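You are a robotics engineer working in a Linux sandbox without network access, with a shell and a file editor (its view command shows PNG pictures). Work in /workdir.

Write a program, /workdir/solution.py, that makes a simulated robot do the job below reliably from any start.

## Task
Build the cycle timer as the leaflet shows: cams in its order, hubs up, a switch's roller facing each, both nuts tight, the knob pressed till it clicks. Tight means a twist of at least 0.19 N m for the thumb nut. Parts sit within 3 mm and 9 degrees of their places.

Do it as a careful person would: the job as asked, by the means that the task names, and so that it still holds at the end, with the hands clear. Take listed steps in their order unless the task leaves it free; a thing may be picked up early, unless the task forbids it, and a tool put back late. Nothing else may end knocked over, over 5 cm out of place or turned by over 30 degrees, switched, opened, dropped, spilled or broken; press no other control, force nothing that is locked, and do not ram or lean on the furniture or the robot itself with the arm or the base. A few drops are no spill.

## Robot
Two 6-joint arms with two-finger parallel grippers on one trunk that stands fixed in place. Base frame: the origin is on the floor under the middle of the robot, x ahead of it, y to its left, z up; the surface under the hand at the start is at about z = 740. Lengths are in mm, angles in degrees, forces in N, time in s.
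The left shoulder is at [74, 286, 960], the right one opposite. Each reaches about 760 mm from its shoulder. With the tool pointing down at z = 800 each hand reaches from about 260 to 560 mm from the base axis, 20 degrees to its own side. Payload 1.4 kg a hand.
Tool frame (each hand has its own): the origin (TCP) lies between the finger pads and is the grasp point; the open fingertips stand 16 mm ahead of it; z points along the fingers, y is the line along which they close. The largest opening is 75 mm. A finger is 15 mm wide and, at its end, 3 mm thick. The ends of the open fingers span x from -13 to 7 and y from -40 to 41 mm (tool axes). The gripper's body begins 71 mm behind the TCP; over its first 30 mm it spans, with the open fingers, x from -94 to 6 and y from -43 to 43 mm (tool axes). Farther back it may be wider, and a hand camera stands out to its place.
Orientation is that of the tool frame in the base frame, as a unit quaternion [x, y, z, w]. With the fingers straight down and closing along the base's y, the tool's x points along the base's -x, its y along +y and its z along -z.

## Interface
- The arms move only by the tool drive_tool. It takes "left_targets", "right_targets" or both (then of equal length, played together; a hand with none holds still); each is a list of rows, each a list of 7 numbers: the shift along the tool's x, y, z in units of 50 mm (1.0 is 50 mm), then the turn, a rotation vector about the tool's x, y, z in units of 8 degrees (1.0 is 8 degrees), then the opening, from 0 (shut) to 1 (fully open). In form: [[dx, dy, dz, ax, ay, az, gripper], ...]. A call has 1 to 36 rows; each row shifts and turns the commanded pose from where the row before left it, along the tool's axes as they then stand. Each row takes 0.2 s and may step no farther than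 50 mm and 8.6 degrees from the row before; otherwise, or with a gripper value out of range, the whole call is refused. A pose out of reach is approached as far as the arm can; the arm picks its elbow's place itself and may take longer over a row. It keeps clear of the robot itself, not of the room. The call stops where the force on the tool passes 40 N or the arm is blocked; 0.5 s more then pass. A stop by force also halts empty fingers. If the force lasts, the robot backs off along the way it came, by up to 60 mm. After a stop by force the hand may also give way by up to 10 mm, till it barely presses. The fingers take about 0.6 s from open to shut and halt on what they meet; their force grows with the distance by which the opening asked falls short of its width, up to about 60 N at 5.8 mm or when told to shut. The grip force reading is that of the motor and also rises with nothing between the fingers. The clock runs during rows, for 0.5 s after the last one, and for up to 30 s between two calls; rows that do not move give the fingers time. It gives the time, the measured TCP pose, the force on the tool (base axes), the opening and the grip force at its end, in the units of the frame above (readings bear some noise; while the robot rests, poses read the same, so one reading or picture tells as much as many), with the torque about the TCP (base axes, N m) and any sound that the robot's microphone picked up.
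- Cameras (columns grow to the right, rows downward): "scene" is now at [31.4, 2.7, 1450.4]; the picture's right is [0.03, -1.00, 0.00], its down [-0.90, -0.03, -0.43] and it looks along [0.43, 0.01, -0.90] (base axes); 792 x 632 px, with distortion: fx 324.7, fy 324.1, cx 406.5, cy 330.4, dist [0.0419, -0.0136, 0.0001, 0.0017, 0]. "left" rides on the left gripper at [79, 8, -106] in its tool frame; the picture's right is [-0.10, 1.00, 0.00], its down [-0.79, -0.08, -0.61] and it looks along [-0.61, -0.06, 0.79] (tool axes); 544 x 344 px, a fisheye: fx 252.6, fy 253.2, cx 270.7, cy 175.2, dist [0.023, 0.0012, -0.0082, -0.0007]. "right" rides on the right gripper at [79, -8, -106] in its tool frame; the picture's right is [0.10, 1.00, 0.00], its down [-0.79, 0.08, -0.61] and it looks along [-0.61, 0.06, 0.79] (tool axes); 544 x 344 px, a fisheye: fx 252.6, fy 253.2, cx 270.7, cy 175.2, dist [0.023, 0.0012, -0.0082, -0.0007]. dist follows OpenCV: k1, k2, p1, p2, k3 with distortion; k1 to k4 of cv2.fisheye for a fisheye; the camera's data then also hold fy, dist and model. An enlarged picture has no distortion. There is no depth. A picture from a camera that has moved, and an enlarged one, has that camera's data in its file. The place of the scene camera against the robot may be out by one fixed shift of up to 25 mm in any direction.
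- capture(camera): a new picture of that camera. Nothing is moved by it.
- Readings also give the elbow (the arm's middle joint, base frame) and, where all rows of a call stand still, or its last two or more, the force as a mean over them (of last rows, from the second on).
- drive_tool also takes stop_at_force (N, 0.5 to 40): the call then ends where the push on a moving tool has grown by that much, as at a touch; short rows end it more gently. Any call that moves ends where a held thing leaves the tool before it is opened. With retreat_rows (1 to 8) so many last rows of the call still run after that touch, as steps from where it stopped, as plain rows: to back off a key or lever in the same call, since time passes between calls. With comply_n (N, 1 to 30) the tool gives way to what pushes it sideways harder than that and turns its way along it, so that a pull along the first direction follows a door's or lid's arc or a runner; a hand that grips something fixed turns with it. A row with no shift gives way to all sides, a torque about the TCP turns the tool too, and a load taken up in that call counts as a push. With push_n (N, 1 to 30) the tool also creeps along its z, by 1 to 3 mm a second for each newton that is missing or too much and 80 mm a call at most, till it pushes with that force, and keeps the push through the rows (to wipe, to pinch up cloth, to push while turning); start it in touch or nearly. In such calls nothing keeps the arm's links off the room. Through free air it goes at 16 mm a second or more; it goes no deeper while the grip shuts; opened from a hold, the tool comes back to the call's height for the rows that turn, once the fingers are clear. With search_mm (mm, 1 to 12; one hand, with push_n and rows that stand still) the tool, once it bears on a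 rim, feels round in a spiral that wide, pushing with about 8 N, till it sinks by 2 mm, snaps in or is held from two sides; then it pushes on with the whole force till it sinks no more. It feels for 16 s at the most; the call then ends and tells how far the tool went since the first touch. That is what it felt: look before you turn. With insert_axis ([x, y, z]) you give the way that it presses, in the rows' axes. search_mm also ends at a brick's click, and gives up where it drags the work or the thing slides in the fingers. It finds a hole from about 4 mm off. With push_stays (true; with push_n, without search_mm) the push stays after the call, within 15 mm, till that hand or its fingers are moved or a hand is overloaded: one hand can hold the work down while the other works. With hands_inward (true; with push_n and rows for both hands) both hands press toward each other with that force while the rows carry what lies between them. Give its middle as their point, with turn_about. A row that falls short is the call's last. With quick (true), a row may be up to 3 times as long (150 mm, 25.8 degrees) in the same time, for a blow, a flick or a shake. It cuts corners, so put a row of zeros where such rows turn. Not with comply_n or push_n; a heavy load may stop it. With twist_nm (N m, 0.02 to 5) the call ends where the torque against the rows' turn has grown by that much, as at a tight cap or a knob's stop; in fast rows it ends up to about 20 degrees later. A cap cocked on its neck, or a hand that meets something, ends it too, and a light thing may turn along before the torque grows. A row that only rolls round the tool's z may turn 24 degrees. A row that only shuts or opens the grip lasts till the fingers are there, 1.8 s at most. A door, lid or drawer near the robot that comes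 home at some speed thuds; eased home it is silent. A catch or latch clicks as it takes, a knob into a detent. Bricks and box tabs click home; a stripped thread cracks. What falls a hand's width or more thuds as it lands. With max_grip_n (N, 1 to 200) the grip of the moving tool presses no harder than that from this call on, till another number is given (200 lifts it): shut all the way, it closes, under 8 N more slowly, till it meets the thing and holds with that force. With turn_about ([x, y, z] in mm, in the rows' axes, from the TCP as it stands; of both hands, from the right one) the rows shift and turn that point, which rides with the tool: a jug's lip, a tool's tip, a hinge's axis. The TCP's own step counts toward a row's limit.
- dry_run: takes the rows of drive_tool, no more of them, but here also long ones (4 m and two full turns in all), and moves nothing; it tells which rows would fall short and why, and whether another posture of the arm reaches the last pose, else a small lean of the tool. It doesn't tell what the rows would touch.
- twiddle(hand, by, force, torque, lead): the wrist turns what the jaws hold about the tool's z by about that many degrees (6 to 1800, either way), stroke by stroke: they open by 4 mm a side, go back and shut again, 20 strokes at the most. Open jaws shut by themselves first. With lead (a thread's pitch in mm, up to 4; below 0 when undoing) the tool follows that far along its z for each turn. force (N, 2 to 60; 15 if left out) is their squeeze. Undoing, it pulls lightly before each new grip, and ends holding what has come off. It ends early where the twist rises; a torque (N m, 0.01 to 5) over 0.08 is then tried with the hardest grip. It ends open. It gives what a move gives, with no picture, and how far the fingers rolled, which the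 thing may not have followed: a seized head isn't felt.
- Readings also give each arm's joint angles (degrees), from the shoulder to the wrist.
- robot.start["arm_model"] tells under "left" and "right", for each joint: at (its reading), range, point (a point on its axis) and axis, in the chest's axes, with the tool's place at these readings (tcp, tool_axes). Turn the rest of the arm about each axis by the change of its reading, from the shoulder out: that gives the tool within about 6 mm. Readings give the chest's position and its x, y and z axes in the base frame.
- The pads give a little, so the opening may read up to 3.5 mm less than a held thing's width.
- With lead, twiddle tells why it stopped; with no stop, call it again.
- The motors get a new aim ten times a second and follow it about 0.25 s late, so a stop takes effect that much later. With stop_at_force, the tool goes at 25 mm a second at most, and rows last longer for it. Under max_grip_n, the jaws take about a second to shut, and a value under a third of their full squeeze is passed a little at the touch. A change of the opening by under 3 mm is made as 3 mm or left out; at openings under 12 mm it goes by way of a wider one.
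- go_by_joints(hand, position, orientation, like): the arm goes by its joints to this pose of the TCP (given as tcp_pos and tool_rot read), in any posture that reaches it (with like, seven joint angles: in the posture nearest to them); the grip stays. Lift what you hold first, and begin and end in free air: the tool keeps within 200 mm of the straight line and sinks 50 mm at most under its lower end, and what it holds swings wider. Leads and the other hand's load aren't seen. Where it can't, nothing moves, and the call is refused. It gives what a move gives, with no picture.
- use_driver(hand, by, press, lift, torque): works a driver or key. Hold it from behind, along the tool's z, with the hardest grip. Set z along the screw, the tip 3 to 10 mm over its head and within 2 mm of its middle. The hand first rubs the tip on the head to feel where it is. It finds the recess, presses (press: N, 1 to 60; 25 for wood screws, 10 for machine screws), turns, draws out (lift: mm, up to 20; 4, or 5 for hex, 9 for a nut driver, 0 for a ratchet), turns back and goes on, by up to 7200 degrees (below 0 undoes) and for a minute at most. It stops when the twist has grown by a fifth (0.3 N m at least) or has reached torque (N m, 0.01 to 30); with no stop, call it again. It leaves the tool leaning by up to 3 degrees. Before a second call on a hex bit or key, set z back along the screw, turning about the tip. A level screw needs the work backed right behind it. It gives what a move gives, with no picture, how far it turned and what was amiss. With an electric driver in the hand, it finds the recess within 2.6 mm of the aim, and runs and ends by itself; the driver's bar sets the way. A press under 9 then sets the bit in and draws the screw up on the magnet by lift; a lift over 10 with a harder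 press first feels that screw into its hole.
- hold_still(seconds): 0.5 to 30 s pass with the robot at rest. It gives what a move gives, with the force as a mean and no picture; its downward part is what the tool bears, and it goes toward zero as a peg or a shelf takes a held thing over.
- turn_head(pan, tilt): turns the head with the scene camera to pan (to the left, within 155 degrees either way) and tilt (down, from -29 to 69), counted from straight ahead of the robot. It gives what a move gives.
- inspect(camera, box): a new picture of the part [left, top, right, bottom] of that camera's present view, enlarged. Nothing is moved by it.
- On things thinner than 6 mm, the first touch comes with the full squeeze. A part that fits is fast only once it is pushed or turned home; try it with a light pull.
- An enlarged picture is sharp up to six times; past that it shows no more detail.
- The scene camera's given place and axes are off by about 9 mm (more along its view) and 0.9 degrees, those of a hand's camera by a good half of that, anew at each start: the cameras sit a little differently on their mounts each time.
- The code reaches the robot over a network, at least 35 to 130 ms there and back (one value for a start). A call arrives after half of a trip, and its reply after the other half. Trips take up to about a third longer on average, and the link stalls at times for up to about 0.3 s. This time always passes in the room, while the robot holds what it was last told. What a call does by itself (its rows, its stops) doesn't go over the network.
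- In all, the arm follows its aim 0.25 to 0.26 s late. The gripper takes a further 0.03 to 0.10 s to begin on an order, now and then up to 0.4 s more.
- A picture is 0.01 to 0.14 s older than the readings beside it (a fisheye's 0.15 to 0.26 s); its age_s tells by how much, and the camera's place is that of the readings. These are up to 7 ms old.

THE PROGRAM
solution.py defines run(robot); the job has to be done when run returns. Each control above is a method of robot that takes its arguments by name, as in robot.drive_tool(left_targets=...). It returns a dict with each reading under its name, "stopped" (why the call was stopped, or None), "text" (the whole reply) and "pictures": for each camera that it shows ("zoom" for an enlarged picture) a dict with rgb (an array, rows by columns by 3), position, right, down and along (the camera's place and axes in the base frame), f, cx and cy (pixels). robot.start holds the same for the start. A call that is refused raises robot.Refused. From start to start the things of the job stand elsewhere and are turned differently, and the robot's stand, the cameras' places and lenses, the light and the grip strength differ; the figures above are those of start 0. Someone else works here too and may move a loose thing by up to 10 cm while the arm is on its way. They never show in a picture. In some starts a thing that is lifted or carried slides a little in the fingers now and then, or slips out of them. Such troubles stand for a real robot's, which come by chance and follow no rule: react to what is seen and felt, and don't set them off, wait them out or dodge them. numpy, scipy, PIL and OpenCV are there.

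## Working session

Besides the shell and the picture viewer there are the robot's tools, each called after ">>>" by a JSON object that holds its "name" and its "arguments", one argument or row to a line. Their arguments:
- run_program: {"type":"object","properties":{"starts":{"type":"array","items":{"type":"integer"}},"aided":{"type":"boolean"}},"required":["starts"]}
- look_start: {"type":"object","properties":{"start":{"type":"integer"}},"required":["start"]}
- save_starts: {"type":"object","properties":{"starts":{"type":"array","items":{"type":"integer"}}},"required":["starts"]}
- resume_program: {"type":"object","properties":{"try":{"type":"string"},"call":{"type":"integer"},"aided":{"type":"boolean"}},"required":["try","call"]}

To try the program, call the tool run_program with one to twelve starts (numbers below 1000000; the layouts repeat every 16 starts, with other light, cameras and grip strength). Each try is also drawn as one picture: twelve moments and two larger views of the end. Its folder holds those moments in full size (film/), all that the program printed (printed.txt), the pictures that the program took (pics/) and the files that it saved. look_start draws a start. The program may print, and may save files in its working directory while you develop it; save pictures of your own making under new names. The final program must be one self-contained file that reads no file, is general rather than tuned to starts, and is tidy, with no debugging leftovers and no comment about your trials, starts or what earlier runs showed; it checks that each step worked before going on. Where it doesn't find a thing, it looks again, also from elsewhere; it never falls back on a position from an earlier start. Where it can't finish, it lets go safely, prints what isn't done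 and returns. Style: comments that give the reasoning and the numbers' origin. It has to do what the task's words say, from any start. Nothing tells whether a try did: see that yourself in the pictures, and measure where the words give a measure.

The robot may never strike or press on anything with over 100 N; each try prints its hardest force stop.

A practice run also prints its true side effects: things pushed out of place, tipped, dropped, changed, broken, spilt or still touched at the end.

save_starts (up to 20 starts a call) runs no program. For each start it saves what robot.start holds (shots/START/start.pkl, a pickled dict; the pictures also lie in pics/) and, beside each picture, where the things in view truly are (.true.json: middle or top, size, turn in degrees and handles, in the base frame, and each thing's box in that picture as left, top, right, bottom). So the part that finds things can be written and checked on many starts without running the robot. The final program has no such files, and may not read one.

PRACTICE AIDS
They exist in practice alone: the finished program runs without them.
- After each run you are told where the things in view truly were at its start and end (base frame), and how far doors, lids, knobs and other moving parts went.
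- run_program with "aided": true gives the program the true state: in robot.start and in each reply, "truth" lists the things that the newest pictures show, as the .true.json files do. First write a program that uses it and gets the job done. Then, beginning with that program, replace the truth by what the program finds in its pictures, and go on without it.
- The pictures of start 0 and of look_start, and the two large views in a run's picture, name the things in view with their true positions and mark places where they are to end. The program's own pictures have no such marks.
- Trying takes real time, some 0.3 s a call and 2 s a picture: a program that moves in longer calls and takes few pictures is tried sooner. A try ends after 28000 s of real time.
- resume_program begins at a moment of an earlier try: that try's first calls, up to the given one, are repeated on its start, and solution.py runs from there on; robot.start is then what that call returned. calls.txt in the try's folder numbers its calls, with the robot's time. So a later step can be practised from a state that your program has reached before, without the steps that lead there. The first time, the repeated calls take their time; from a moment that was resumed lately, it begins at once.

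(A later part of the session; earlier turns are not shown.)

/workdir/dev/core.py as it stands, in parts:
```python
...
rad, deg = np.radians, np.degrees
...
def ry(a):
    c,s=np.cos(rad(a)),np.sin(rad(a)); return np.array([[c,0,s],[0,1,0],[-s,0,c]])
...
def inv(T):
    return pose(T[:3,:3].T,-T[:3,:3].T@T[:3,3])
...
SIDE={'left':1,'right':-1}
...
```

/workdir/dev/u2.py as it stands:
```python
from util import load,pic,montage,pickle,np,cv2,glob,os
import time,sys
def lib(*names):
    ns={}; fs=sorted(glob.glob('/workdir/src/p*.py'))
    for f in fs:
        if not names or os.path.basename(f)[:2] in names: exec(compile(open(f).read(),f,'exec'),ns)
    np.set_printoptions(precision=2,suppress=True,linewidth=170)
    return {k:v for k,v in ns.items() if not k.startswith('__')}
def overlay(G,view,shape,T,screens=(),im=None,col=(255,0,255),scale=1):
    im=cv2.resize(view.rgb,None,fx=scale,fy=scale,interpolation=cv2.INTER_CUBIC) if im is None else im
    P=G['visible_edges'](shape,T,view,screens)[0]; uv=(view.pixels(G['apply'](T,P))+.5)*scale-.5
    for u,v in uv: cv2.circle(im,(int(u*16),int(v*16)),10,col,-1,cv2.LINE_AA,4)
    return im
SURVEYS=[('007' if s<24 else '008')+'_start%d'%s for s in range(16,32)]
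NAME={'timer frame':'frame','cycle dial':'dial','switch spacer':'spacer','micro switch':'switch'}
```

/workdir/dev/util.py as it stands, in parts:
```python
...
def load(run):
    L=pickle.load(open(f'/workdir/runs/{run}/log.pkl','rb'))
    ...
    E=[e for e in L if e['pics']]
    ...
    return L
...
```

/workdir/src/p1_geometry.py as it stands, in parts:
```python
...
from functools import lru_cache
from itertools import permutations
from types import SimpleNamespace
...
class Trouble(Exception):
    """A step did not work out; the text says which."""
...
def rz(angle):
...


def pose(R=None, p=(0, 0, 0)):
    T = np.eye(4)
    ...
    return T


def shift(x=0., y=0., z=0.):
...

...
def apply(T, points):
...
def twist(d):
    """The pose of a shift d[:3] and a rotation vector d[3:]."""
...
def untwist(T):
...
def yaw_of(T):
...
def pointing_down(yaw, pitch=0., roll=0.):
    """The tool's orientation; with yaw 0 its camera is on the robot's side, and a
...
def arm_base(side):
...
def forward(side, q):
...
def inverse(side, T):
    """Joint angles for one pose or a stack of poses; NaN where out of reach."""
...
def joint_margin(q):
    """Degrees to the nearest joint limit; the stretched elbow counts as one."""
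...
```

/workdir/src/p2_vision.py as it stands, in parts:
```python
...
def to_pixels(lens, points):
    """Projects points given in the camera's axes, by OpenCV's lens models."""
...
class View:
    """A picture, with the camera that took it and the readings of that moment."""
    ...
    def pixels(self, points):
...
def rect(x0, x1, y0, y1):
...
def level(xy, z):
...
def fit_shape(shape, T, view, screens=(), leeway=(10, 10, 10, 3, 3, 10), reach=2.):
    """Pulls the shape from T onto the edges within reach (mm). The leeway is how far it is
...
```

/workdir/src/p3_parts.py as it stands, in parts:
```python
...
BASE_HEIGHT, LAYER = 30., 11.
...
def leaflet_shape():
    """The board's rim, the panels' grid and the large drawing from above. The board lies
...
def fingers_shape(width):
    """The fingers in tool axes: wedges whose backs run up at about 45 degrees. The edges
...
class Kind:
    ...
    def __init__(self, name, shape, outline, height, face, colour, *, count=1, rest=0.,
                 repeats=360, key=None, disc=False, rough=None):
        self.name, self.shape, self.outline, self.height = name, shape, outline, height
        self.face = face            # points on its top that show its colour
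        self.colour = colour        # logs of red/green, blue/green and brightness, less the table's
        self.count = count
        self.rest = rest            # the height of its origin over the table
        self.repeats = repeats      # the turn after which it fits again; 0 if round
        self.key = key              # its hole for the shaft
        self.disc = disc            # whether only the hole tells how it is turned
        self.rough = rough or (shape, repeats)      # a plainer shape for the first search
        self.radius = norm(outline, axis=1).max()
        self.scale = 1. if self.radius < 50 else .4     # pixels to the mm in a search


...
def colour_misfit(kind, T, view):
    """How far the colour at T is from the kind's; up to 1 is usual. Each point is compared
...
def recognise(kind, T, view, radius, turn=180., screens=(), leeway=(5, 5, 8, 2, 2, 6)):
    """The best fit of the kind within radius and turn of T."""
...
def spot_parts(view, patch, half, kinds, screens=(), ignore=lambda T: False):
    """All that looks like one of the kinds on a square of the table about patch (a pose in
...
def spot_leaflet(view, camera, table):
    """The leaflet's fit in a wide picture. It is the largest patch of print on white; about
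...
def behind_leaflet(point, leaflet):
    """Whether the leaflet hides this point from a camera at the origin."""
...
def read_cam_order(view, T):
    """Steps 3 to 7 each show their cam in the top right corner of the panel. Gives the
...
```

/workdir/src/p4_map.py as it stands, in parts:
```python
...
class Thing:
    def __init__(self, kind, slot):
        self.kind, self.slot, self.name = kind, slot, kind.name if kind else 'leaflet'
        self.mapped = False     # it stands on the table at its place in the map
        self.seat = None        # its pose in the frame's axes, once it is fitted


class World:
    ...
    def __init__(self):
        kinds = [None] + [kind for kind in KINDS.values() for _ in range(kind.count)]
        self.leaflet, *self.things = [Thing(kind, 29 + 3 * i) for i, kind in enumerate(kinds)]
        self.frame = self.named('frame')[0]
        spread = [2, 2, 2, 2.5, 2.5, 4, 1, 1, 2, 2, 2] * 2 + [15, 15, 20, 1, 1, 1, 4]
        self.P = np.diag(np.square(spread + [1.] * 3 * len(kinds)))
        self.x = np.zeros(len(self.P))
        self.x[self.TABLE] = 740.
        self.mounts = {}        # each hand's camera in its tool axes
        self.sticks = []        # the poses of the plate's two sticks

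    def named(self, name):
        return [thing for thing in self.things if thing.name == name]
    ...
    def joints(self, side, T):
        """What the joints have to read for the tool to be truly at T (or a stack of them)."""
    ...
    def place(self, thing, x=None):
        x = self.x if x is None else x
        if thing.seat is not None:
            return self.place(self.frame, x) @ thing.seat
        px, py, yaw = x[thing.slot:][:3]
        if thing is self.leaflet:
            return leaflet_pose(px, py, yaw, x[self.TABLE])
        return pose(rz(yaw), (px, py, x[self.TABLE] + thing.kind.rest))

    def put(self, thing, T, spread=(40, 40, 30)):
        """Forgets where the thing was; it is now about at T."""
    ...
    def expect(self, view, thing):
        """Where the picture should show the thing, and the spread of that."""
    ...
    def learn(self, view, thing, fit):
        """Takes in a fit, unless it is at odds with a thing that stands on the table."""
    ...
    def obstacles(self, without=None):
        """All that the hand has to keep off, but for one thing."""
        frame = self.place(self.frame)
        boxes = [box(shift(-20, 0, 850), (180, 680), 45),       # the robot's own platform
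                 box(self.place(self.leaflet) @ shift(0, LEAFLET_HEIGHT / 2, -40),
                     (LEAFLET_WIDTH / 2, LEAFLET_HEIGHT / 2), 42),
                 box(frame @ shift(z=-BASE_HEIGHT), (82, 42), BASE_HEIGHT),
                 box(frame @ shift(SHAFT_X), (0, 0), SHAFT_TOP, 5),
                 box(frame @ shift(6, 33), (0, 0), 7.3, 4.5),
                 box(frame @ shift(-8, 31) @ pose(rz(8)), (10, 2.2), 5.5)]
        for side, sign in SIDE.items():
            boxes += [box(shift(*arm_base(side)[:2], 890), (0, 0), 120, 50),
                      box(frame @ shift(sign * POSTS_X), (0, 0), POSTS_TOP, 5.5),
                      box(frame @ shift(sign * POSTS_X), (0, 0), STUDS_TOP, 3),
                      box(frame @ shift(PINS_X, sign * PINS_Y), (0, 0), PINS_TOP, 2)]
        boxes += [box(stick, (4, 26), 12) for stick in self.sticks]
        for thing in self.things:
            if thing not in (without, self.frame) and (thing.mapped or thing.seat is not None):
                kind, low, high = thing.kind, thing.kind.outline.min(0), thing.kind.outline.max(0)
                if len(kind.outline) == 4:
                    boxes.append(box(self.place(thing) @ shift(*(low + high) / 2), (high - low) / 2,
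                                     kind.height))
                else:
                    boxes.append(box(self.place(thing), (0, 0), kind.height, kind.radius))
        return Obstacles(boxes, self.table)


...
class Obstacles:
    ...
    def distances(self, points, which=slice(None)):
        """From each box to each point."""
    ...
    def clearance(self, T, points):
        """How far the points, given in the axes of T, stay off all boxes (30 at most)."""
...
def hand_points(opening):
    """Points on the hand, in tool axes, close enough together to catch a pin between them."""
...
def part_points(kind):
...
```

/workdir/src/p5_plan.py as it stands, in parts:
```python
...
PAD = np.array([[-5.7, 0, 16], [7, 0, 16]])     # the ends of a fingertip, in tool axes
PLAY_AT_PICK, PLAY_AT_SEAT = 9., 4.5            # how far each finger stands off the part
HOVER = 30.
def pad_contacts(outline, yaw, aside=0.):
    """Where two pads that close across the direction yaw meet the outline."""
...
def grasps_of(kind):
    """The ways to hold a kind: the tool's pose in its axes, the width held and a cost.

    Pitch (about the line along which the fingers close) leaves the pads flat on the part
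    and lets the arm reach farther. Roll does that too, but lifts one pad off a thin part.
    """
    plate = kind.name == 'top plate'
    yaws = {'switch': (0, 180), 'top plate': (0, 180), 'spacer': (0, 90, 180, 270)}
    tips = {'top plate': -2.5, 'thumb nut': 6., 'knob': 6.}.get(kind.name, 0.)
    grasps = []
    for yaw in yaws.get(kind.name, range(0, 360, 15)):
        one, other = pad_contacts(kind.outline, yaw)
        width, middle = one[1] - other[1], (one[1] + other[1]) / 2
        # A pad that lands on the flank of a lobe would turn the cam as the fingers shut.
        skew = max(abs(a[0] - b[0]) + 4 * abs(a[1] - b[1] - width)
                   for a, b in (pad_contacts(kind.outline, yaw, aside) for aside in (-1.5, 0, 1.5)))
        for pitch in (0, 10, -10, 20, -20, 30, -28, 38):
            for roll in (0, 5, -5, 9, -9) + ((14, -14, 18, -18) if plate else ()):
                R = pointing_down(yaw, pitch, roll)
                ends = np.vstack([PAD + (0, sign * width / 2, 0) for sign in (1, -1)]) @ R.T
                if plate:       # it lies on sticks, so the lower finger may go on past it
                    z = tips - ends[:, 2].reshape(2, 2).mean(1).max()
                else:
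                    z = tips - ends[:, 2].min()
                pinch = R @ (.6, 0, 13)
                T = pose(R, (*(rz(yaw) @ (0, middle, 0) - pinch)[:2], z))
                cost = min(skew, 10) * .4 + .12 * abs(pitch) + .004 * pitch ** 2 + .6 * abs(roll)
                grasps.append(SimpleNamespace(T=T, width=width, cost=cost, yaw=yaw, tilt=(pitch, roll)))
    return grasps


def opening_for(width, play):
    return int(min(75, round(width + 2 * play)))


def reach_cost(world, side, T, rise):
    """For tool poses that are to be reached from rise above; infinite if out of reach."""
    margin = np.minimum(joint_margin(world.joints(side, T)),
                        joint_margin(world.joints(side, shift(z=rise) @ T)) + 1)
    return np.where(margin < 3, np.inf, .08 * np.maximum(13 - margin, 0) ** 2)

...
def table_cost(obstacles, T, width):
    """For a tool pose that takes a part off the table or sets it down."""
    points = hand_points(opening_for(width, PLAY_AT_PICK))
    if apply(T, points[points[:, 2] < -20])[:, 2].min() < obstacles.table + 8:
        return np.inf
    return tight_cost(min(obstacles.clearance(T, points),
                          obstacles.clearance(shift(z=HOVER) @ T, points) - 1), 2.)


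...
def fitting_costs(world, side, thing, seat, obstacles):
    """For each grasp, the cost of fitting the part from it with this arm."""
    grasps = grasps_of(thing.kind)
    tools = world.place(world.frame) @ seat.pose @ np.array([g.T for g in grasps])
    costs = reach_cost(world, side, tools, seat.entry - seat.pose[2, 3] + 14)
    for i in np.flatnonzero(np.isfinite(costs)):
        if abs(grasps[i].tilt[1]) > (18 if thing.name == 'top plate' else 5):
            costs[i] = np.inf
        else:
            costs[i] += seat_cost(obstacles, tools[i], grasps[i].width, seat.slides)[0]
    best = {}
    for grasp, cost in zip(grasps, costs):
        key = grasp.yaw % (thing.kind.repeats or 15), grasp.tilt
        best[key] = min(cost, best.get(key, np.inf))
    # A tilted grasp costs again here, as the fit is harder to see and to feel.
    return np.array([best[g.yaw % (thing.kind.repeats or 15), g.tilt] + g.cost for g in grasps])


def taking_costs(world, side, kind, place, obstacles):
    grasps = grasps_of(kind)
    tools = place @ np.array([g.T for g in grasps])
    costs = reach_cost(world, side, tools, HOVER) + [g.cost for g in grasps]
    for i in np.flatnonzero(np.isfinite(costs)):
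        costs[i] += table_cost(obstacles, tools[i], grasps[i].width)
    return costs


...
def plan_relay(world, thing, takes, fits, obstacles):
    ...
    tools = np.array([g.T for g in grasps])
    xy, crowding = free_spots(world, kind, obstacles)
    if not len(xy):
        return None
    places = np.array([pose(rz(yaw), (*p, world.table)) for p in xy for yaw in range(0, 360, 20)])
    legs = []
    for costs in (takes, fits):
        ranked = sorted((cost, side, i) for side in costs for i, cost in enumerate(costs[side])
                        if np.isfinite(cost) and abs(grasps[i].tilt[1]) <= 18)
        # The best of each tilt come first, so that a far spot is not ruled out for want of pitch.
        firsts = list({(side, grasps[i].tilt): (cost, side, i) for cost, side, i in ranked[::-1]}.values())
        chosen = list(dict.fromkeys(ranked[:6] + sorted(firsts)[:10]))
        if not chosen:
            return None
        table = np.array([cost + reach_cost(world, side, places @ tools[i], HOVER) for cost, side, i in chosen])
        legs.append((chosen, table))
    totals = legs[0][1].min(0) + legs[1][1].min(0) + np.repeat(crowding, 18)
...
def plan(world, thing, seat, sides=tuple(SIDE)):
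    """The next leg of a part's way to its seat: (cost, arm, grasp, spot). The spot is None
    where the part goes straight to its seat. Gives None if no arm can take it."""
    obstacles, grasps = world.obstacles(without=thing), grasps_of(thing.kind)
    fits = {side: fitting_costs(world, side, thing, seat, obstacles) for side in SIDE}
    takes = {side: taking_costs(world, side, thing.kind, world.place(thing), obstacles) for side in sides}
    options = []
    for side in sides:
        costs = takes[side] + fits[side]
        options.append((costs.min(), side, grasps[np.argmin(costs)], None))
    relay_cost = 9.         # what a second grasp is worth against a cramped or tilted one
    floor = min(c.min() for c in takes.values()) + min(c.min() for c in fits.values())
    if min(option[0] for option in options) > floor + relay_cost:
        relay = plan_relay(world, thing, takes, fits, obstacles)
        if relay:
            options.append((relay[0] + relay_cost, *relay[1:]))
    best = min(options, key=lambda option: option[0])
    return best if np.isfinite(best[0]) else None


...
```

View /workdir/pics/b.png

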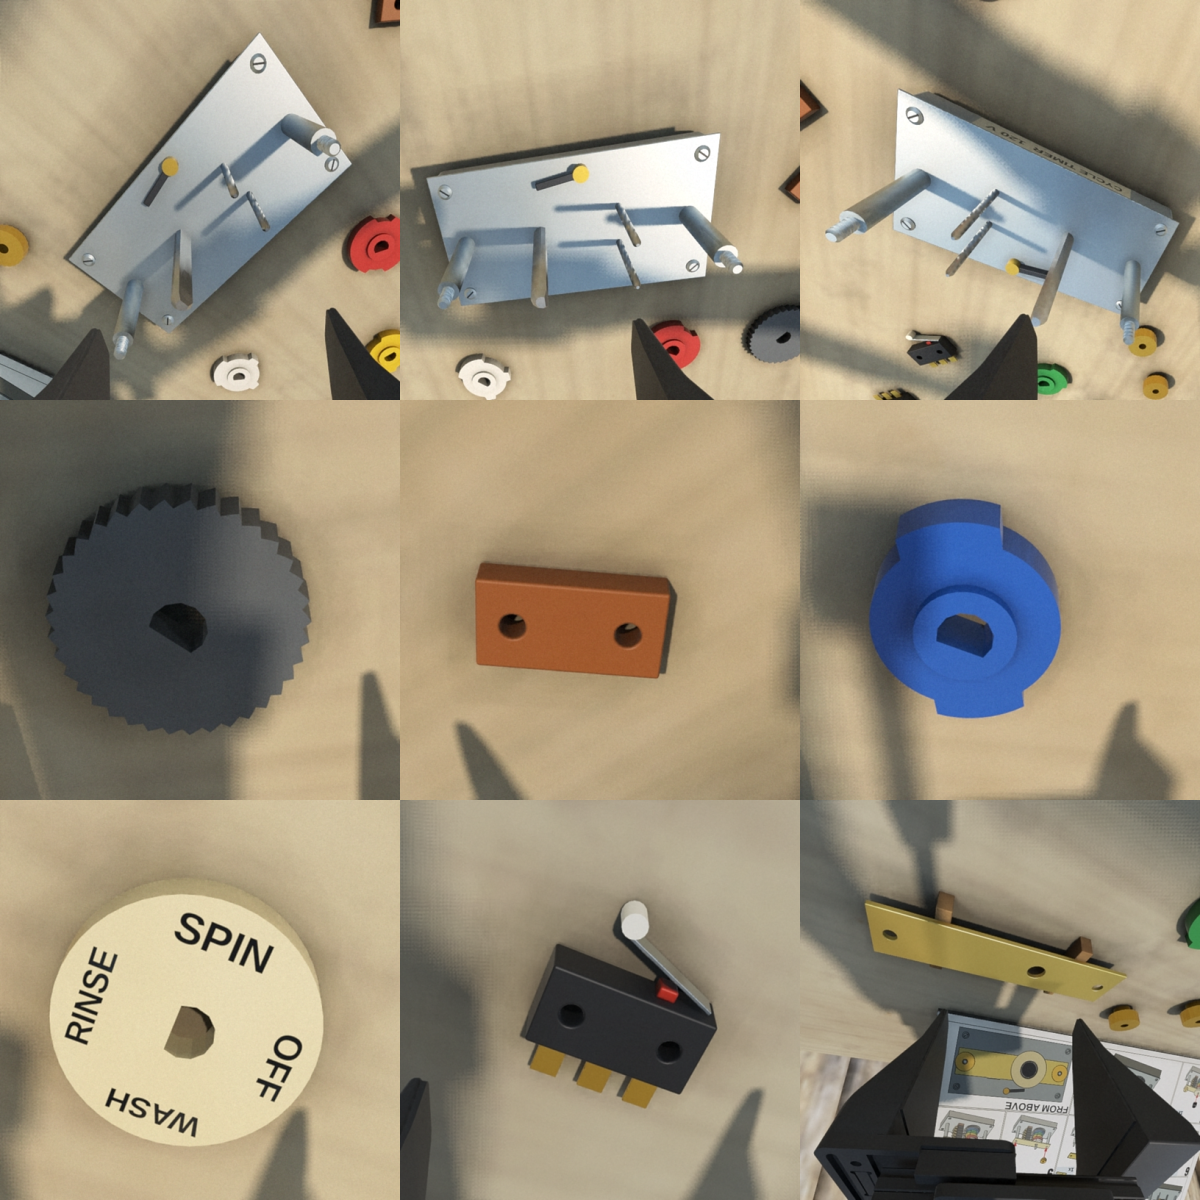

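```bash
cd /workdir/dev && cat e4.py; cat o0 o1 | sed 's/^\([0-9]*\) [0-9]*s/\1/' | cut -c1-260; cat ../runs/009_start1/calls.txt | head -8; cat ../runs/009_start1/pics/004_zoom.json; echo; cat ../runs/009_start1/pics/000_left.json
```

```text
def run(robot):
    b = Bot(robot); t0=time.time()
    try: go(b)
    finally:
        b.save(); print('real %.0f %.0f'%(t0%10000,time.time()%10000))
def go(b):
    A={h:Arm(b,h) for h in SIDE}; rows={}
    for h,a in A.items():
        rows[h]=a.rows(a.jpath(a.cmd,fk(h,[95*SIDE[h],-10,100,80,0,0])))
    n=max(map(len,rows.values()))+1
    b.call('drive_tool',**{h+'_targets':r+[[0,0,0,0,0,0,1]]*(n-len(r)) for h,r in rows.items()})
    b.note='wide'; cam=b.call('capture',camera='scene')['pictures']['scene']
    b.note='tile'
    for x0,x1 in ((130,490),(430,830)):
        for y0,y1 in ((-500,-70),(-130,300),(240,670)):
            uv=project(cam,[[x,y,745] for x in (x0,x1) for y in (y0,y1)])
            lo=np.maximum(uv.min(0),0); hi=np.minimum(uv.max(0),[792,632])
            b.call('inspect',camera='scene',box=[int(v) for v in (*lo,*hi)])
    # leaflet: behind the frame
    F=next(t for t in b.r.start['truth'] if t['name']=='timer frame')['centre']
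    g=cv2.cvtColor(cam['rgb'],cv2.COLOR_RGB2GRAY).astype(np.float32)
    e=cv2.GaussianBlur(np.abs(cv2.Laplacian(cv2.GaussianBlur(g,(0,0),.8),-1)),(0,0),30); e[330:]=0; e[:,:230]=0; e[:,570:]=0
    v,u=np.unravel_index(np.argmax(e),e.shape); w=cam['f']*.36
    b.note='leaflet'; b.call('inspect',camera='scene',box=[int(u-w),int(max(0,v-.8*w)),int(u+w),int(v+.8*w)])
0  sp:r10/0 ra:l20/0 sw:r bl:r0/5 sw:r gr:l20/0 sw:r20/0(12) ye:r-28/9>r sw:r re:l20/0(13) sw:NONE wh:l20/0 to:r0/18>l10/0 th:r30/0(15) th:r di:l-28/-9>r
1  sp:l ra:l sw:l>l10/0 bl:l10/0 sw:l10/0 gr:l>l sw:l ye:l sw:r>l re:l10/0 sw:r>l wh:l to:r0/-14>l th:l30/0(15) th:l di:l
2  sp:l-10/0 ra:l10/0 sw:l bl:l30/0>l10/0 sw:l gr:l38/0>l sw:r>l ye:l30/0(16) sw:r>l re:l38/-9>l sw:r>l wh:l10/0(14) to:r20/0>l th:l th:l-10/0 di:NONE
3  sp:l10/0 ra:l sw:l bl:l10/0 sw:r>l gr:l10/0 sw:r>l ye:l sw:r>l re:l sw:r20/0>l wh:l10/0 to:l0/18>l th:l th:l di:l
4  sp:l10/0 ra:l10/0 sw:l10/0 bl:l sw:l gr:l30/0(15) sw:l ye:l30/0>l sw:r>l re:l sw:r10/0>l wh:l38/-5>l to:r-10/-18>l th:l th:l di:l
5  sp:l10/0 ra:l sw:l10/0 bl:l sw:l gr:l0/-5 sw:l ye:l sw:r>l re:l-20/0(14) sw:r>l wh:l30/0>l to:r20/0>l th:l-10/0 th:l di:l
6  sp:r20/0(12) ra:l sw:l bl:l sw:l gr:l sw:l ye:l sw:l re:l10/0 sw:r>l wh:l to:l20/0 th:l th:l di:l
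7  sp:r>l10/0 ra:l sw:l bl:l sw:r>l gr:l sw:r>l ye:l sw:r>l re:l sw:NONE wh:l to:r10/0>l th:l th:l di:l
8  sp:r0/-9>l10/0 ra:l sw:l-28/-5>l bl:l10/0 sw:l gr:l sw:l10/0 ye:l sw:r>l re:l sw:r>l wh:l to:r10/0>l th:l th:l di:l
9  sp:r>l10/0 ra:l10/0 sw:l10/0 bl:l sw:l gr:l sw:l ye:l sw:r>l re:l-10/0 sw:r10/0>l wh:l to:r>l th:l th:l di:l
10  sp:r>l10/0 ra:l sw:l bl:l sw:l gr:l sw:r>l ye:l sw:l20/0>l re:l sw:r>l wh:l to:r0/14>l th:l th:l di:l
11  sp:l-10/0 ra:l-28/9>l sw:l-10/0 bl:l10/0 sw:l gr:l sw:l>l ye:l sw:NONE re:l sw:r20/0>l wh:l-20/-5>l to:l30/0(15) th:l th:l di:NONE
12  sp:r38/0>l10/0 ra:l10/0 sw:l10/0 bl:l20/0 sw:r>l10/0 gr:l-10/0>l sw:r>l10/0 ye:l sw:r>l10/0 re:l30/0>l sw:r>l10/0 wh:l to:r>l10/0 th:l-10/0 th:l di:l
13  sp:r-28/5>l-20/0 ra:l0/5>l sw:l>l10/0 bl:l10/0 sw:l-20/0>l gr:l sw:l ye:l sw:r>l re:l sw:r>l wh:l to:r>l th:l-28/0(19) th:l di:l
14  sp:r-20/0 ra:l(12) sw:r>l bl:l-10/0>l sw:l10/0 gr:l sw:NONE ye:NONE sw:r10/0>l re:l sw:r>l wh:l to:r20/0 th:l-10/0 th:l di:l
15  sp:l10/0 ra:l sw:l bl:l sw:l gr:l sw:l10/0 ye:l sw:l-10/0 re:l sw:r>l wh:l to:r10/0>l th:l th:l di:l
1 3.4 s drive_tool
2 4.8 s drive_tool
3 4.9 s capture
4 5.0 s inspect
5 7.0 s drive_tool
6 7.1 s capture
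7 7.2 s inspect
8 8.8 s drive_tool
{"position": [217.2, 164.3, 1074.6], "right": [0.0976, 0.9952, 0.0042], "down": [0.7822, -0.0794, 0.6179], "along": [0.6154, -0.057, -0.7862], "f": 492.7, "cx": 273.7, "cy": 282.9, "age_s": 0.22}
{"position": [217.1, 164.2, 1074.6], "right": [0.0981, 0.9951, 0.0041], "down": [0.7822, -0.0797, 0.6178], "along": [0.6152, -0.0574, -0.7863], "f": 252.6, "cx": 270.7, "cy": 175.2, "fy": 253.2, "dist": [0.023, 0.0012, -0.0082, -0.0007], "model": "fisheye", "age_s": 0.207}
```

```bash
cd /workdir && python3 - <<'E'
import re
p='src/p4_map.py'; s=open(p).read()
s=s.replace("""        self.seat = None        # its pose in the frame's axes, once it is fitted
""","""        self.seat = None        # its pose in the frame's axes, once it is fitted
        self.rest = kind.rest if kind else 0.
""")
s=s.replace("x[self.TABLE] + thing.kind.rest))","x[self.TABLE] + thing.rest))")
s=s.replace("""        self.sticks = []        # the poses of the plate's two sticks
""","""        self.sticks = []        # the poses of the plate's two sticks
        self.found_at = []      # places that are known to be on the table
""")
open(p,'w').write(s)
p='src/p5_plan.py'; s=open(p).read()
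old=s[s.index("    plate = kind.name == 'top plate'"):s.index("def opening_for")]
new='''    plate = kind.name == 'top plate'
    yaws = {'switch': (0, 180), 'top plate': (0, 180), 'spacer': (0, 90, 180, 270)}
    # (roll, height of the fingertips over the part's underside); on its sticks the plate
    # lets the fingers go on past it.
    stances = [(roll, {'thumb nut': 6., 'knob': 6.}.get(kind.name, 0.)) for roll in (0, 5, -5, 9, -9)]
    if plate:
        stances = [(0, 0.)] + [(roll, -3.5) for roll in (0, 5, -5, 9, -9, 14, -14)]
    grasps = []
    for yaw in yaws.get(kind.name, range(0, 360, 15)):
        one, other = pad_contacts(kind.outline, yaw)
        width, middle = one[1] - other[1], (one[1] + other[1]) / 2
        # A pad that lands on the flank of a lobe would turn the cam as the fingers shut.
        skew = max(abs(a[0] - b[0]) + 4 * abs(a[1] - b[1] - width)
                   for a, b in (pad_contacts(kind.outline, yaw, aside) for aside in (-1.5, 0, 1.5)))
        for pitch, (roll, tips), along in product((0, 10, -10, 20, -20, 30, -28, 38), stances,
                                                  (0, 55, -55) if plate else (0,)):
            R = pointing_down(yaw, pitch, roll)
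            ends = np.vstack([PAD + (0, sign * width / 2, 0) for sign in (1, -1)]) @ R.T
            lowest = ends[:, 2].reshape(2, 2).min(1)
            z = tips - (lowest.max() if tips < 0 else lowest.min())
            T = pose(R, (*(rz(yaw) @ (along, middle, 0) - R @ (.6, 0, 13))[:2], z))
            cost = (min(skew, 10) * .4 + .12 * abs(pitch) + .004 * pitch ** 2 + .6 * abs(roll)
                    + .08 * abs(along))
            grasps.append(SimpleNamespace(T=T, width=width, cost=cost, yaw=yaw, tilt=(pitch, roll),
                                          tips=tips, along=along))
    return grasps


def tips_of(T, width):
    """The height of the lowest corner of the fingertips."""
    return min(apply(T, PAD + (0, sign * width / 2, 0))[:, 2].min() for sign in (1, -1))


'''
s=s.replace(old,new)
s=s.replace('''    points = hand_points(opening_for(width, PLAY_AT_PICK))
    if apply''','''    points = hand_points(opening_for(width, PLAY_AT_PICK))
    T = shift(z=max(0, obstacles.table - tips_of(T, width))) @ T
    if apply''')
s=s.replace('''        if abs(grasps[i].tilt[1]) > (18 if thing.name == 'top plate' else 5):
''','''        if abs(grasps[i].tilt[1]) > (9 if thing.name == 'top plate' else 5) or grasps[i].along:
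''')
s=s.replace('''    best = {}
    for grasp, cost in zip(grasps, costs):
        key = grasp.yaw % (thing.kind.repeats or 15), grasp.tilt
        best[key] = min(cost, best.get(key, np.inf))
    # A tilted grasp costs again here, as the fit is harder to see and to feel.
    return np.array([best[g.yaw % (thing.kind.repeats or 15), g.tilt] + g.cost for g in grasps])
''','''    # Grasps that differ by a turn that the part does not show are as good as their best.
    keys, best = [(g.yaw % (thing.kind.repeats or 15), g.tilt, g.tips, g.along) for g in grasps], {}
    for key, cost in zip(keys, costs):
        best[key] = min(cost, best.get(key, np.inf))
    # A tilted grasp costs again here, as the fit is harder to see and to feel.
    return np.array([best[key] + grasp.cost for key, grasp in zip(keys, grasps)])
''')
s=s.replace('''def taking_costs(world, side, kind, place, obstacles):
    grasps = grasps_of(kind)
    tools = place @ np.array([g.T for g in grasps])
    costs = reach_cost(world, side, tools, HOVER) + [g.cost for g in grasps]
''','''def taking_costs(world, side, thing, obstacles):
    grasps = grasps_of(thing.kind)
    tools = world.place(thing) @ np.array([g.T for g in grasps])
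    costs = reach_cost(world, side, tools, HOVER)
    costs += [g.cost if (g.tips < 0) == (thing.rest > 0) else np.inf for g in grasps]
''')
s=s.replace("taking_costs(world, side, thing.kind, world.place(thing), obstacles)","taking_costs(world, side, thing, obstacles)")
s=s.replace("if np.isfinite(cost) and abs(grasps[i].tilt[1]) <= 18)","if np.isfinite(cost) and (costs is takes or grasps[i].tips >= 0))")
open(p,'w').write(s)
p='src/p1_geometry.py'; s=open(p).read()
s=s.replace("from itertools import permutations","from itertools import permutations, product")
open(p,'w').write(s)
E
cd dev; export OMP_NUM_THREADS=1; (python3 t20.py 0 1 2 3 4 5 6 7 >o0 2>&1 & python3 t20.py 8 9 10 11 12 13 14 15 > o1 2>&1; wait); cat o0 o1 | grep -o '^[0-9]* \|to:[^ ]*\|Error.*' | tr '\n' ' '
```

```text
0  to:r-10/14>l10/0 1  to:r0/-14>l 2  to:r20/0>l 3  to:l0/14>l 4  to:r-20/-14>l 5  to:r20/0>l 6  to:l20/0 7  to:r10/0>l 8  to:r10/0>l 9  to:r>l 10  to:r0/14>l 11  to:l30/0(15) 12  to:r>l10/0 13  to:r>l 14  to:r20/0 15  to:r10/0>l 
```

```bash
cd /workdir && cat > src/p6_arm.py <<'E'
# ---------------------------------------------------------------------------- the arms

class Link:
    """The robot, with its newest readings."""

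    def __init__(self, robot):
        self.robot, self.readings = robot, robot.start

    def call(self, control, **arguments):
        reply = getattr(self.robot, control)(**arguments)
        dbg_call(control, arguments, reply)  # DEV
        if 'left_tcp_pos' in reply:
            self.readings = reply
        return reply


def route(world, side, start, goal, points):
    """Waypoints for the joints. The way keeps a wide berth, which narrows only toward ends
    that are themselves near something."""
    obstacles = world.obstacles()

    def room(T):
        return min(obstacles.clearance(T, points), apply(T, points)[:, 2].min() - world.table)

    def rows(a, b):
        return max(norm(forward(side, a)[:3, 3] - forward(side, b)[:3, 3]) / 45, abs(a - b).max() / 8)

    def ways_out(q):
        T = world.tool(side, q)
        inward = (arm_base(side) - T[:3, 3])[:2]
        steps = ((40, 0), (90, 0), (140, 0), (200, 0), (50, 50), (120, 70), (190, 140), (40, -50), (150, -70))
        raised = world.joints(side, np.array([shift(*back * inward / norm(inward), up) @ T
                                              for up, back in steps]))
        return [q, *raised[joint_margin(raised) > 1]]

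    @lru_cache(maxsize=None)
    def shortfall(a, b):
        worst = 0.
        for q in np.linspace(stops[a], stops[b], 2 + int(3 * rows(stops[a], stops[b]))):
            T = world.tool(side, q)
            berth = min(25., *(had - 2 + .25 * norm(T[:3, 3] - at) for had, at in ends))
            worst = max(worst, berth - room(T))
        return worst
    ends = [(room(T), T[:3, 3]) for T in (world.tool(side, q) for q in (start, goal))]
    outs, ins = ways_out(start), ways_out(goal)
    stops = outs + ins
    ways = [(0, i, len(outs) + j, len(outs)) for i in range(len(outs)) for j in range(len(ins))]
    ways.sort(key=lambda way: sum(rows(stops[a], stops[b]) for a, b in zip(way, way[1:])))
    for allowed in (0., 6., 14.):
        for way in ways:
            if all(shortfall(way[k], way[k + 1]) <= allowed for k in (0, 2, 1)):
                dbg('route', way, allowed)  # DEV
                return [stops[k] for k in dict.fromkeys(way)]
    raise Trouble(f'the {side} arm has no free way')


class Arm:
    """Moves one arm by its joints, whose friction decides where it ends up."""
    # How far each joint trails its aim, in degrees.
    LAG = np.array([.35, .9, .5, .45, .45, .4])
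    # A dying shake leaves each joint near the middle of its friction band, and the tool
    # within a millimetre. Shoulder and elbow swing against each other to keep the height.
    SHAKE = np.outer([1.5, -1.2, 1, -.8, .65, -.5, .35, -.2, 0, 0], [.8, 1.2, -1, 1, -.9, .9])
    GRIP = 30.

    def __init__(self, link, world, side):
        self.link, self.world, self.side = link, world, side
        self.lens = link.readings['pictures'][side]
        self.given_mount = inv(self.reading) @ View(self.lens, side).given_pose
        world.mounts[side] = self.given_mount
        self.aim, self.aim_is_sure = self.q, False
        self.droop = np.array([0, 0, .2, 0, 0, 0])      # where the joints settle, less their aims
        self.opening = 75.
        self.load, self.held = None, None       # the thing in the fingers, and its pose there
        self.parked = self.calibrated = False

    def read(self, name):
        return self.link.readings[f'{self.side}_{name}']

    @property
    def reading(self):
        return pose(Rotation.from_quat(self.read('tool_rot')).as_matrix(), self.read('tcp_pos'))

    def joints_at(self, reading):
        """The pose is read more finely than the joints, but fails at a stretched elbow."""
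        q = inverse(self.side, reading)
        return q if np.isfinite(q).all() else np.array(self.read('joint angles')[:6], float)

    @property
    def q(self):
        return self.joints_at(self.reading)

    @property
    def tool(self):
        return self.world.tool(self.side, self.q)

    def joints_for(self, T):
        q = self.world.joints(self.side, T)
        if np.min(joint_margin(q)) < -1.5:
            raise Trouble(f'a pose is out of the {self.side} arm\'s reach')
        return q

    def points(self):
        """The hand and its load."""
        hand = hand_points(int(self.read('width') if self.load else self.opening))
        return np.vstack([hand, apply(self.held, part_points(self.load.kind))]) if self.load else hand

    def rows_to(self, q):
        """Rows that take the aim straight to q in joint space, each within the row's limits."""
        for count in range(1, 200):
            path = [forward(self.side, at) for at in np.linspace(self.aim, q, count + 1)]
            steps = np.array([untwist(inv(a) @ b) for a, b in zip(path, path[1:])])
            if norm(steps[:, :3], axis=1).max() < 48 and norm(steps[:, 3:], axis=1).max() < 8.3:
                break
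        self.aim = np.array(q, float)
        return [[*step, self.opening / 75] for step in (steps / (50, 50, 50, 8, 8, 8)).tolist()]

    def drive(self, aims, may_stop=False, **options):
        """Plays the joints' aims; tells whether all of them were played."""
        rows = [row for q in aims for row in self.rows_to(q)]
        for first in range(0, len(rows), 36):
            reply = self.link.call('drive_tool', **{f'{self.side}_targets': rows[first:first + 36]}, **options)
            if reply['stopped']:
                self.aim, self.aim_is_sure = self.q, False
                if may_stop:
                    return False
                raise Trouble(f'the {self.side} arm was stopped: {reply["stopped"]}')
        return True

    def confirm_aim(self):
        """Rows only add to the aim, which is not told; a move by joints sets it outright."""
        if not self.aim_is_sure:
            self.aim = self.q
            T = forward(self.side, self.aim)
            self.link.call('go_by_joints', hand=self.side, position=T[:3, 3].tolist(),
                           orientation=Rotation.from_matrix(T[:3, :3]).as_quat().tolist())
            self.aim_is_sure = True

    def lead(self, q, motion):
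        """The aim that brings the joints to q when they move that way."""
        return q - self.droop + self.LAG * np.tanh(motion / .25)

    def travel(self, q):
        self.confirm_aim()
        stops = route(self.world, self.side, self.q, q, self.points())
        self.parked = False
        self.drive(stops[1:-1] + [self.lead(q, q - stops[-2])] * 2)

    def glide(self, goal, step=15., **options):
        """Straight to the true pose goal. The first row is short, for the joints to break away."""
        start = self.tool
        move = untwist(inv(start) @ goal)
        count = int(max(norm(move[:3]) / step, norm(move[3:]) / 5)) + 1
        shares = np.r_[0, .25, 1:count + 1] / count
        path = self.joints_for(np.array([start @ twist(share * move) for share in shares]))
        aims = self.lead(path[1:], np.diff(path, axis=0) / np.diff(shares)[:, None])
        return self.drive([*aims, aims[-1]], **options)

    def settle(self, q):
        self.drive(q - self.droop + self.SHAKE)
        self.droop += .35 * np.clip(self.q - q, -.5, .5)

    def shoulder_turn(self, q, drop):
        """The turn of the shoulder alone that lowers the tool by so much."""
        reach = norm((forward(self.side, q)[:3, 3] - arm_base(self.side))[:2]) - 20
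        return np.array([0, deg(drop / reach), 0, 0, 0, 0])

    def poise(self, goal, above):
        """Settles where a stroke of the shoulder leads to the goal."""
        q = self.joints_for(goal)
        self.settle(q - self.shoulder_turn(q, above))

    def stroke(self, drop):
        """Goes down from a settled pose. Friction holds the other joints exactly where they
        are, which no move of them all could match."""
        turn = self.shoulder_turn(self.q, drop)
        aims = np.tile(self.aim, (5, 1))
        aims[:, 1] = self.lead(self.q + np.outer([.25, .5, .75, 1, 1], turn), 10 * turn)[:, 1]
        return self.drive(aims, may_stop=True)

    def set_opening(self, opening):
        self.opening = opening
        self.drive([self.aim] * 2, max_grip_n=self.GRIP)

    def look(self, points):
        """An enlarged picture of the points. Boxes under 90 pixels would show no more."""
        uv = to_pixels(self.lens, apply(inv(self.tool @ self.world.mounts[self.side]), points))
        size = np.array(self.lens['rgb'].shape[1::-1])
        low, high = np.clip(uv.min(0) - 6, 0, size), np.clip(uv.max(0) + 6, 0, size)
        half = np.minimum(max(45, (high - low).max() / 2), size / 2)
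        centre = np.clip((low + high) / 2, half, size - half)
        reply = self.link.call('inspect', camera=self.side,
                               box=np.r_[centre - half, centre + half].astype(int).tolist())
        view = View(reply['pictures']['zoom'], self.side, width=self.read('width'))
        view.q = self.joints_at(view.given_pose @ inv(self.given_mount))
        return view

    def park(self):
        """Folded away to its own side, out of the other arm's way and the head camera's."""
        if not self.parked:
            q = np.array([95. * SIDE[self.side], -10, 100, 80, 0, 0])
            if self.world.frame.mapped:
                self.travel(q)
            else:       # at the start the hands are above everything
                self.drive([q, q])
            self.parked = True

    def find_mount(self):
        """The camera sits some millimetres off its given place; the fingers show where."""
        shape = fingers_shape(round(self.read('width'), 1))
        view = self.look(apply(self.tool, shape.points[shape.points[:, 2] > -25]))
        fits = [fit_shape(shape, inv(self.given_mount) @ shift(*offset), view, (), (8, 8, 8, .3, .3, .3), 5.)
                for offset in product((0, -8, 8), repeat=3)]
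        fit = max(fits, key=lambda fit: fit.score)
        dbg_fit('fingers', view, shape, fit, (), untwist(inv(self.given_mount) @ inv(fit.T)))  # DEV
        if fit.score > .5:
            self.world.mounts[self.side] = inv(fit.T)
        return fit.score > .5


E
cat > src/p7_eyes.py <<'E'
# ---------------------------------------------------------------------------- finding things

def corners_of(thing, grow=0.):
    """Points that span the thing in a picture, in its own axes."""
    kind = thing.kind
    rim = kind.outline * (1 + grow / norm(kind.outline, axis=1)[:, None])
    top = rim * (.85, .1) if kind.name == 'frame' else rim
    return np.vstack([level(rim, 0), level(top, kind.height)])


class Eyes:
    """Keeps the map true with the head's and the hands' cameras."""
    # Patches of the table for the head camera; together they span what the arms can reach.
    PATCHES, PATCH_HALF = [(x, y) for x in (310, 630) for y in (-285, 85, 455)], 210.

    def __init__(self, link, world, arms):
        self.link, self.world, self.arms = link, world, arms

    def ready(self, side):
        """The arm, with the other one out of its way and its readings' errors known."""
        arm = self.arms[side]
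        for other in self.arms.values():
            if other is not arm:
                other.park()
        if not arm.calibrated:
            arm.calibrated = True
            self.calibrate(arm)
        return arm

    # The head camera.

    def head_picture(self, points=None):
        """The whole view, or an enlarged one of the points."""
        if points is None:
            self.wide = View(self.link.call('capture', camera='scene')['pictures']['scene'], 'scene')
            return self.wide
        uv = self.wide.pixels(apply(inv(self.world.camera(self.wide)), points))
        size = self.wide.rgb.shape[1::-1]
        box = np.r_[np.clip(uv.min(0), 0, size), np.clip(uv.max(0), 0, size)].astype(int).tolist()
        return View(self.link.call('inspect', camera='scene', box=box)['pictures']['zoom'], 'scene')

    def read_leaflet(self):
        """Maps the leaflet and gives the cams' names from the bottom up."""
        world, shape = self.world, leaflet_shape()
        for glance in (None, (12, 52), (-12, 52), (0, 64)):
            if glance:
                self.link.call('turn_head', pan=glance[0], tilt=glance[1])
            wide = self.head_picture()
            fit = spot_leaflet(wide, world.camera(wide), world.table)
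            if fit.score < .55:
                continue
            board = world.camera(wide) @ fit.T
            view = self.head_picture(apply(board, level(rect(-240, 240, -10, 330), 0)))
            fit = fit_shape(shape, inv(world.camera(view)) @ board, view, (), (5, 5, 8, 1, 1, 1), 4.)
            dbg_fit('leaflet', view, shape, fit)  # DEV
            order = read_cam_order(view, fit.T)
            if order:
                world.put(world.leaflet, world.camera(view) @ fit.T)
                world.learn(view, world.leaflet, fit)
                return order
        raise Trouble('the leaflet could not be read')

    def missing(self):
        loads = [arm.load for arm in self.arms.values()]
        return [thing for thing in self.world.things
                if not thing.mapped and thing.seat is None and thing not in loads]

    def is_taken(self, point):
        """Whether the map already has something there."""
        for thing in self.world.things:
            if thing.mapped:
                x, y, _ = apply(inv(self.world.place(thing)), point)
                if (abs(thing.kind.outline).max(0) + 4 > (abs(x), abs(y))).all():
                    return True
        return False

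    def spot(self, view, centre, half, screens=()):
        """What a view of a patch shows of the missing kinds, as (merit, view, kind, fit)."""
        world, camera = self.world, self.world.camera(view)
        leaflet = inv(camera) @ world.place(world.leaflet)
        found = spot_parts(view, inv(camera) @ shift(*centre, world.table), half,
                           list(dict.fromkeys(thing.kind for thing in self.missing())), screens,
                           lambda T: behind_leaflet(T[:3, 3], leaflet) or self.is_taken((camera @ T)[:3, 3]))
        return [(merit, view, kind, fit) for merit, kind, fit in found]

    def enter(self, found, least):
        """Maps the missing things at their best sightings."""
        world = self.world
        for merit, view, kind, fit in sorted(found, key=lambda sighting: -sighting[0]):
            T = world.camera(view) @ fit.T
            thing = next((thing for thing in self.missing() if thing.kind is kind), None)
            if thing and merit > least and not self.is_taken(T[:3, 3]):
                dbg_fit('spot ' + kind.name, view, kind.shape, fit, (), merit, T[:3, 3], yaw_of(T))  # DEV
                world.put(thing, T)
                if not world.learn(view, thing, fit):
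                    thing.mapped = False
                    continue
                thing.turn_is_sure = not kind.disc
                world.found_at.append(world.place(thing)[:2, 3])
                if kind.rest and thing is not world.frame and not world.sticks:
                    world.sticks = [world.place(thing) @ shift(x, 0, -kind.rest) for x in (-36, 36)]

    def survey(self):
        """Looks for the missing things with the head camera."""
        for arm in self.arms.values():
            arm.park()
        self.head_picture()
        found = []
        for x, y in self.PATCHES:
            view = self.head_picture(level(rect(x - 190, x + 200, y - 215, y + 215), self.world.table))
            found += self.spot(view, (x, y), self.PATCH_HALF)
        # A sighting at the rim of its picture is a poor one; the frame gets a picture of its own.
        frames = [sighting for sighting in found if sighting[2].name == 'frame']
        if frames:
            _, view, kind, fit = max(frames, key=lambda sighting: sighting[0])
            T = self.world.camera(view) @ fit.T
            view = self.head_picture(apply(T, corners_of(self.world.frame, 50)))
            fit = recognise(kind, inv(self.world.camera(view)) @ T, view, 15, 180.)
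            self.enter([(fit.score, view, kind, fit)], .4)
        self.enter(found, .42)
        dbg('survey: missing', [thing.name for thing in self.missing()])  # DEV

    # The hands' cameras.

    def viewpoint(self, side, point, distance, roll=0., without=None):
        """Joints for a look at the point from about that far, with the last joint near roll."""
        world, options = self.world, []
        for yaw, pitch, lean, slant, farther in product(range(-180, 180, 15), (-20, 0, 15, 30), (-20, 0, 20),
                                                        (12, 25), (0, 60, 130)):
            R = pointing_down(yaw, pitch, lean)
            ray = R @ ry(-slant)[:, 2]
            eye = point - (distance + farther) * ray
            options.append((.1 * deg(np.arccos(-ray[2])) + .04 * farther + .05 * np.hypot(pitch, lean),
                            eye, pose(R, eye - R @ world.mounts[side][:3, 3])))
        costs, eyes, tools = map(np.array, zip(*options))
        qs = world.joints(side, tools)
        costs = costs + reach_cost(world, side, tools, 0) + .06 * np.nan_to_num(abs(qs[:, 5] - roll))
        obstacles, screens = world.obstacles(), world.obstacles(without=without)
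        for k in np.argsort(costs)[:np.isfinite(costs).sum()]:
            sight = np.linspace(eyes[k], point, 20)[:-2]
            if (tools[k][2, 3] > world.table + 80 and obstacles.clearance(tools[k], hand_points(75)) >= 30
                    and (without is world.frame or screens.distances(sight).min() > 4)):
                return qs[k]
        return None

    def screens(self, view, thing=None):
        """What may hide the thing: the fingers, their load and the things about it."""
        world, arm = self.world, self.arms[view.camera]
        back, hand = inv(world.camera(view)), inv(world.mounts[arm.side])
        screens = [(fingers_shape(round(view.width)), hand, 1.5)]
        if arm.load and thing is not arm.load:
            screens.append((arm.load.kind.shape, hand @ arm.held, 1.5))
        if thing and thing is not arm.load:
            here = world.place(thing)[:3, 3]
            screens += [(other.kind.shape, back @ world.place(other), 1.) for other in world.things
                        if other is not thing and (other.mapped or other.seat is not None)
                        and norm(world.place(other)[:3, 3] - here) < 130 + other.kind.radius]
        return screens

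    def measure(self, arm, thing, view=None):
        """Where the arm sees a mapped thing, or None if it is not there. The pose is in the
        terms of this arm's model here and now, so it holds more finely than the map."""
        world, kind = self.world, thing.kind
        view = view or arm.look(apply(world.place(thing), corners_of(thing, 14 if arm.looks > 2 else 45)))
        expected, spread = world.expect(view, thing)
        screens = self.screens(view, thing)
        leeway = np.r_[5, 5, 2 * spread[2] + 1, 2 * spread[3:5] + .3, 6]
        turn = np.clip(3 * spread[5], 6, 180) if thing.turn_is_sure else 180.
        for radius, turn in ((np.clip(3 * spread[:2].max(), 6, 50), turn), (25 + kind.radius / 2, 180.)):
            fit = recognise(kind, expected, view, radius, turn, screens, leeway)
            misfit = colour_misfit(kind, fit.T, view) if thing is not world.frame else 0.
            dbg_fit('measure ' + thing.name, view, kind.shape, fit, screens, 'misfit', misfit, 'spread', spread)  # DEV
            if fit.score < kind.least_score or misfit > 2.:
                continue
            if not (thing.turn_is_sure and world.learn(view, thing, fit)):
                world.put(thing, world.camera(view) @ fit.T)
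                if not world.learn(view, thing, fit):
                    continue
            thing.turn_is_sure = True
            arm.looks += 1
            return world.camera(view) @ fit.T
        return None

    def calibrate(self, arm):
        """Looks at the frame and at parts with the wrist turned three ways, which tells the
        joints' offsets apart."""
        world = self.world
        near = sorted((thing for thing in world.things if thing.mapped and thing is not world.frame
                       and thing.kind.repeats and not thing.kind.disc),
                      key=lambda thing: abs(norm((world.place(thing)[:3, 3] - arm_base(arm.side))[:2]) - 400))
        mounted = False
        for thing, distance, roll in zip([world.frame, world.frame] + near, (340, 300, 260, 230), (0, 70, -70, 0)):
            q = self.viewpoint(arm.side, world.place(thing)[:3, 3], distance, roll, thing)
            if q is not None:
                arm.travel(q)
                mounted = mounted or arm.find_mount()
                self.measure(arm, thing)
        if not mounted or arm.looks < 2:
            arm.calibrated = False
            raise Trouble(f'the {arm.side} hand\'s camera did not find its bearings')

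    def scan(self, centre, sides=tuple(SIDE)):
        """Looks for the missing things on one patch, with the nearer hand that can."""
        point = np.r_[centre, self.world.table]
        for side in sorted(sides, key=lambda side: norm((point - arm_base(side))[:2])):
            if self.viewpoint(side, point, 320) is not None:
                arm = self.ready(side)
                q = self.viewpoint(side, point, 320)
                if q is not None:
                    arm.opening = 75.
                    arm.travel(q)
                    view = arm.look(point + level(arc(150, count=12), 0))
                    self.enter(self.spot(view, centre, 130., self.screens(view)), .42)
                    return

    def search(self, wanted):
        """Scans the table by hand till wanted() holds. The strip under the robot's platform
        comes first, since the head cannot see it."""
        found_at = np.array(self.world.found_at)
        patches = [(x, y) for x in (220, 400, 580) for y in np.arange(490, -420, -170)
                   if norm(found_at - (x, y), axis=1).min() < 190]
        for patch in patches:
            if wanted():
                return
            self.scan(patch)

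    def find(self, thing, last_seen=None):
        """Maps a missing thing: where it was, then from the head, then by hand all over."""
        def found():
            return thing.mapped
        if last_seen is not None:
            self.scan(last_seen)
        if not found():
            self.survey()
        self.search(found)
        if not found():
            raise Trouble(f'the {thing.name} was not found')


E
python3 - <<'E'
p='/workdir/src/p4_map.py'; s=open(p).read()
s=s.replace("""        self.rest = kind.rest if kind else 0.
""","""        self.rest = kind.rest if kind else 0.
        self.turn_is_sure = False
""")
s=s.replace("""                 box(frame @ shift(z=-BASE_HEIGHT), (82, 42), BASE_HEIGHT),""","""                 box(frame @ shift(z=-BASE_HEIGHT), (82, 42), BASE_HEIGHT),""")
open(p,'w').write(s)
p='/workdir/src/p6_arm.py'; s=open(p).read()
s=s.replace("""        self.parked = self.calibrated = False
""","""        self.parked = self.calibrated = False
        self.looks = 0
""")
open(p,'w').write(s)
p='/workdir/src/p3_parts.py'; s=open(p).read()
s=s.replace("""        self.radius = norm(outline, axis=1).max()
""","""        self.radius = norm(outline, axis=1).max()
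        self.least_score = .4       # of a close fit
""")
open(p,'w').write(s)
E
```

```text
(no output)
```

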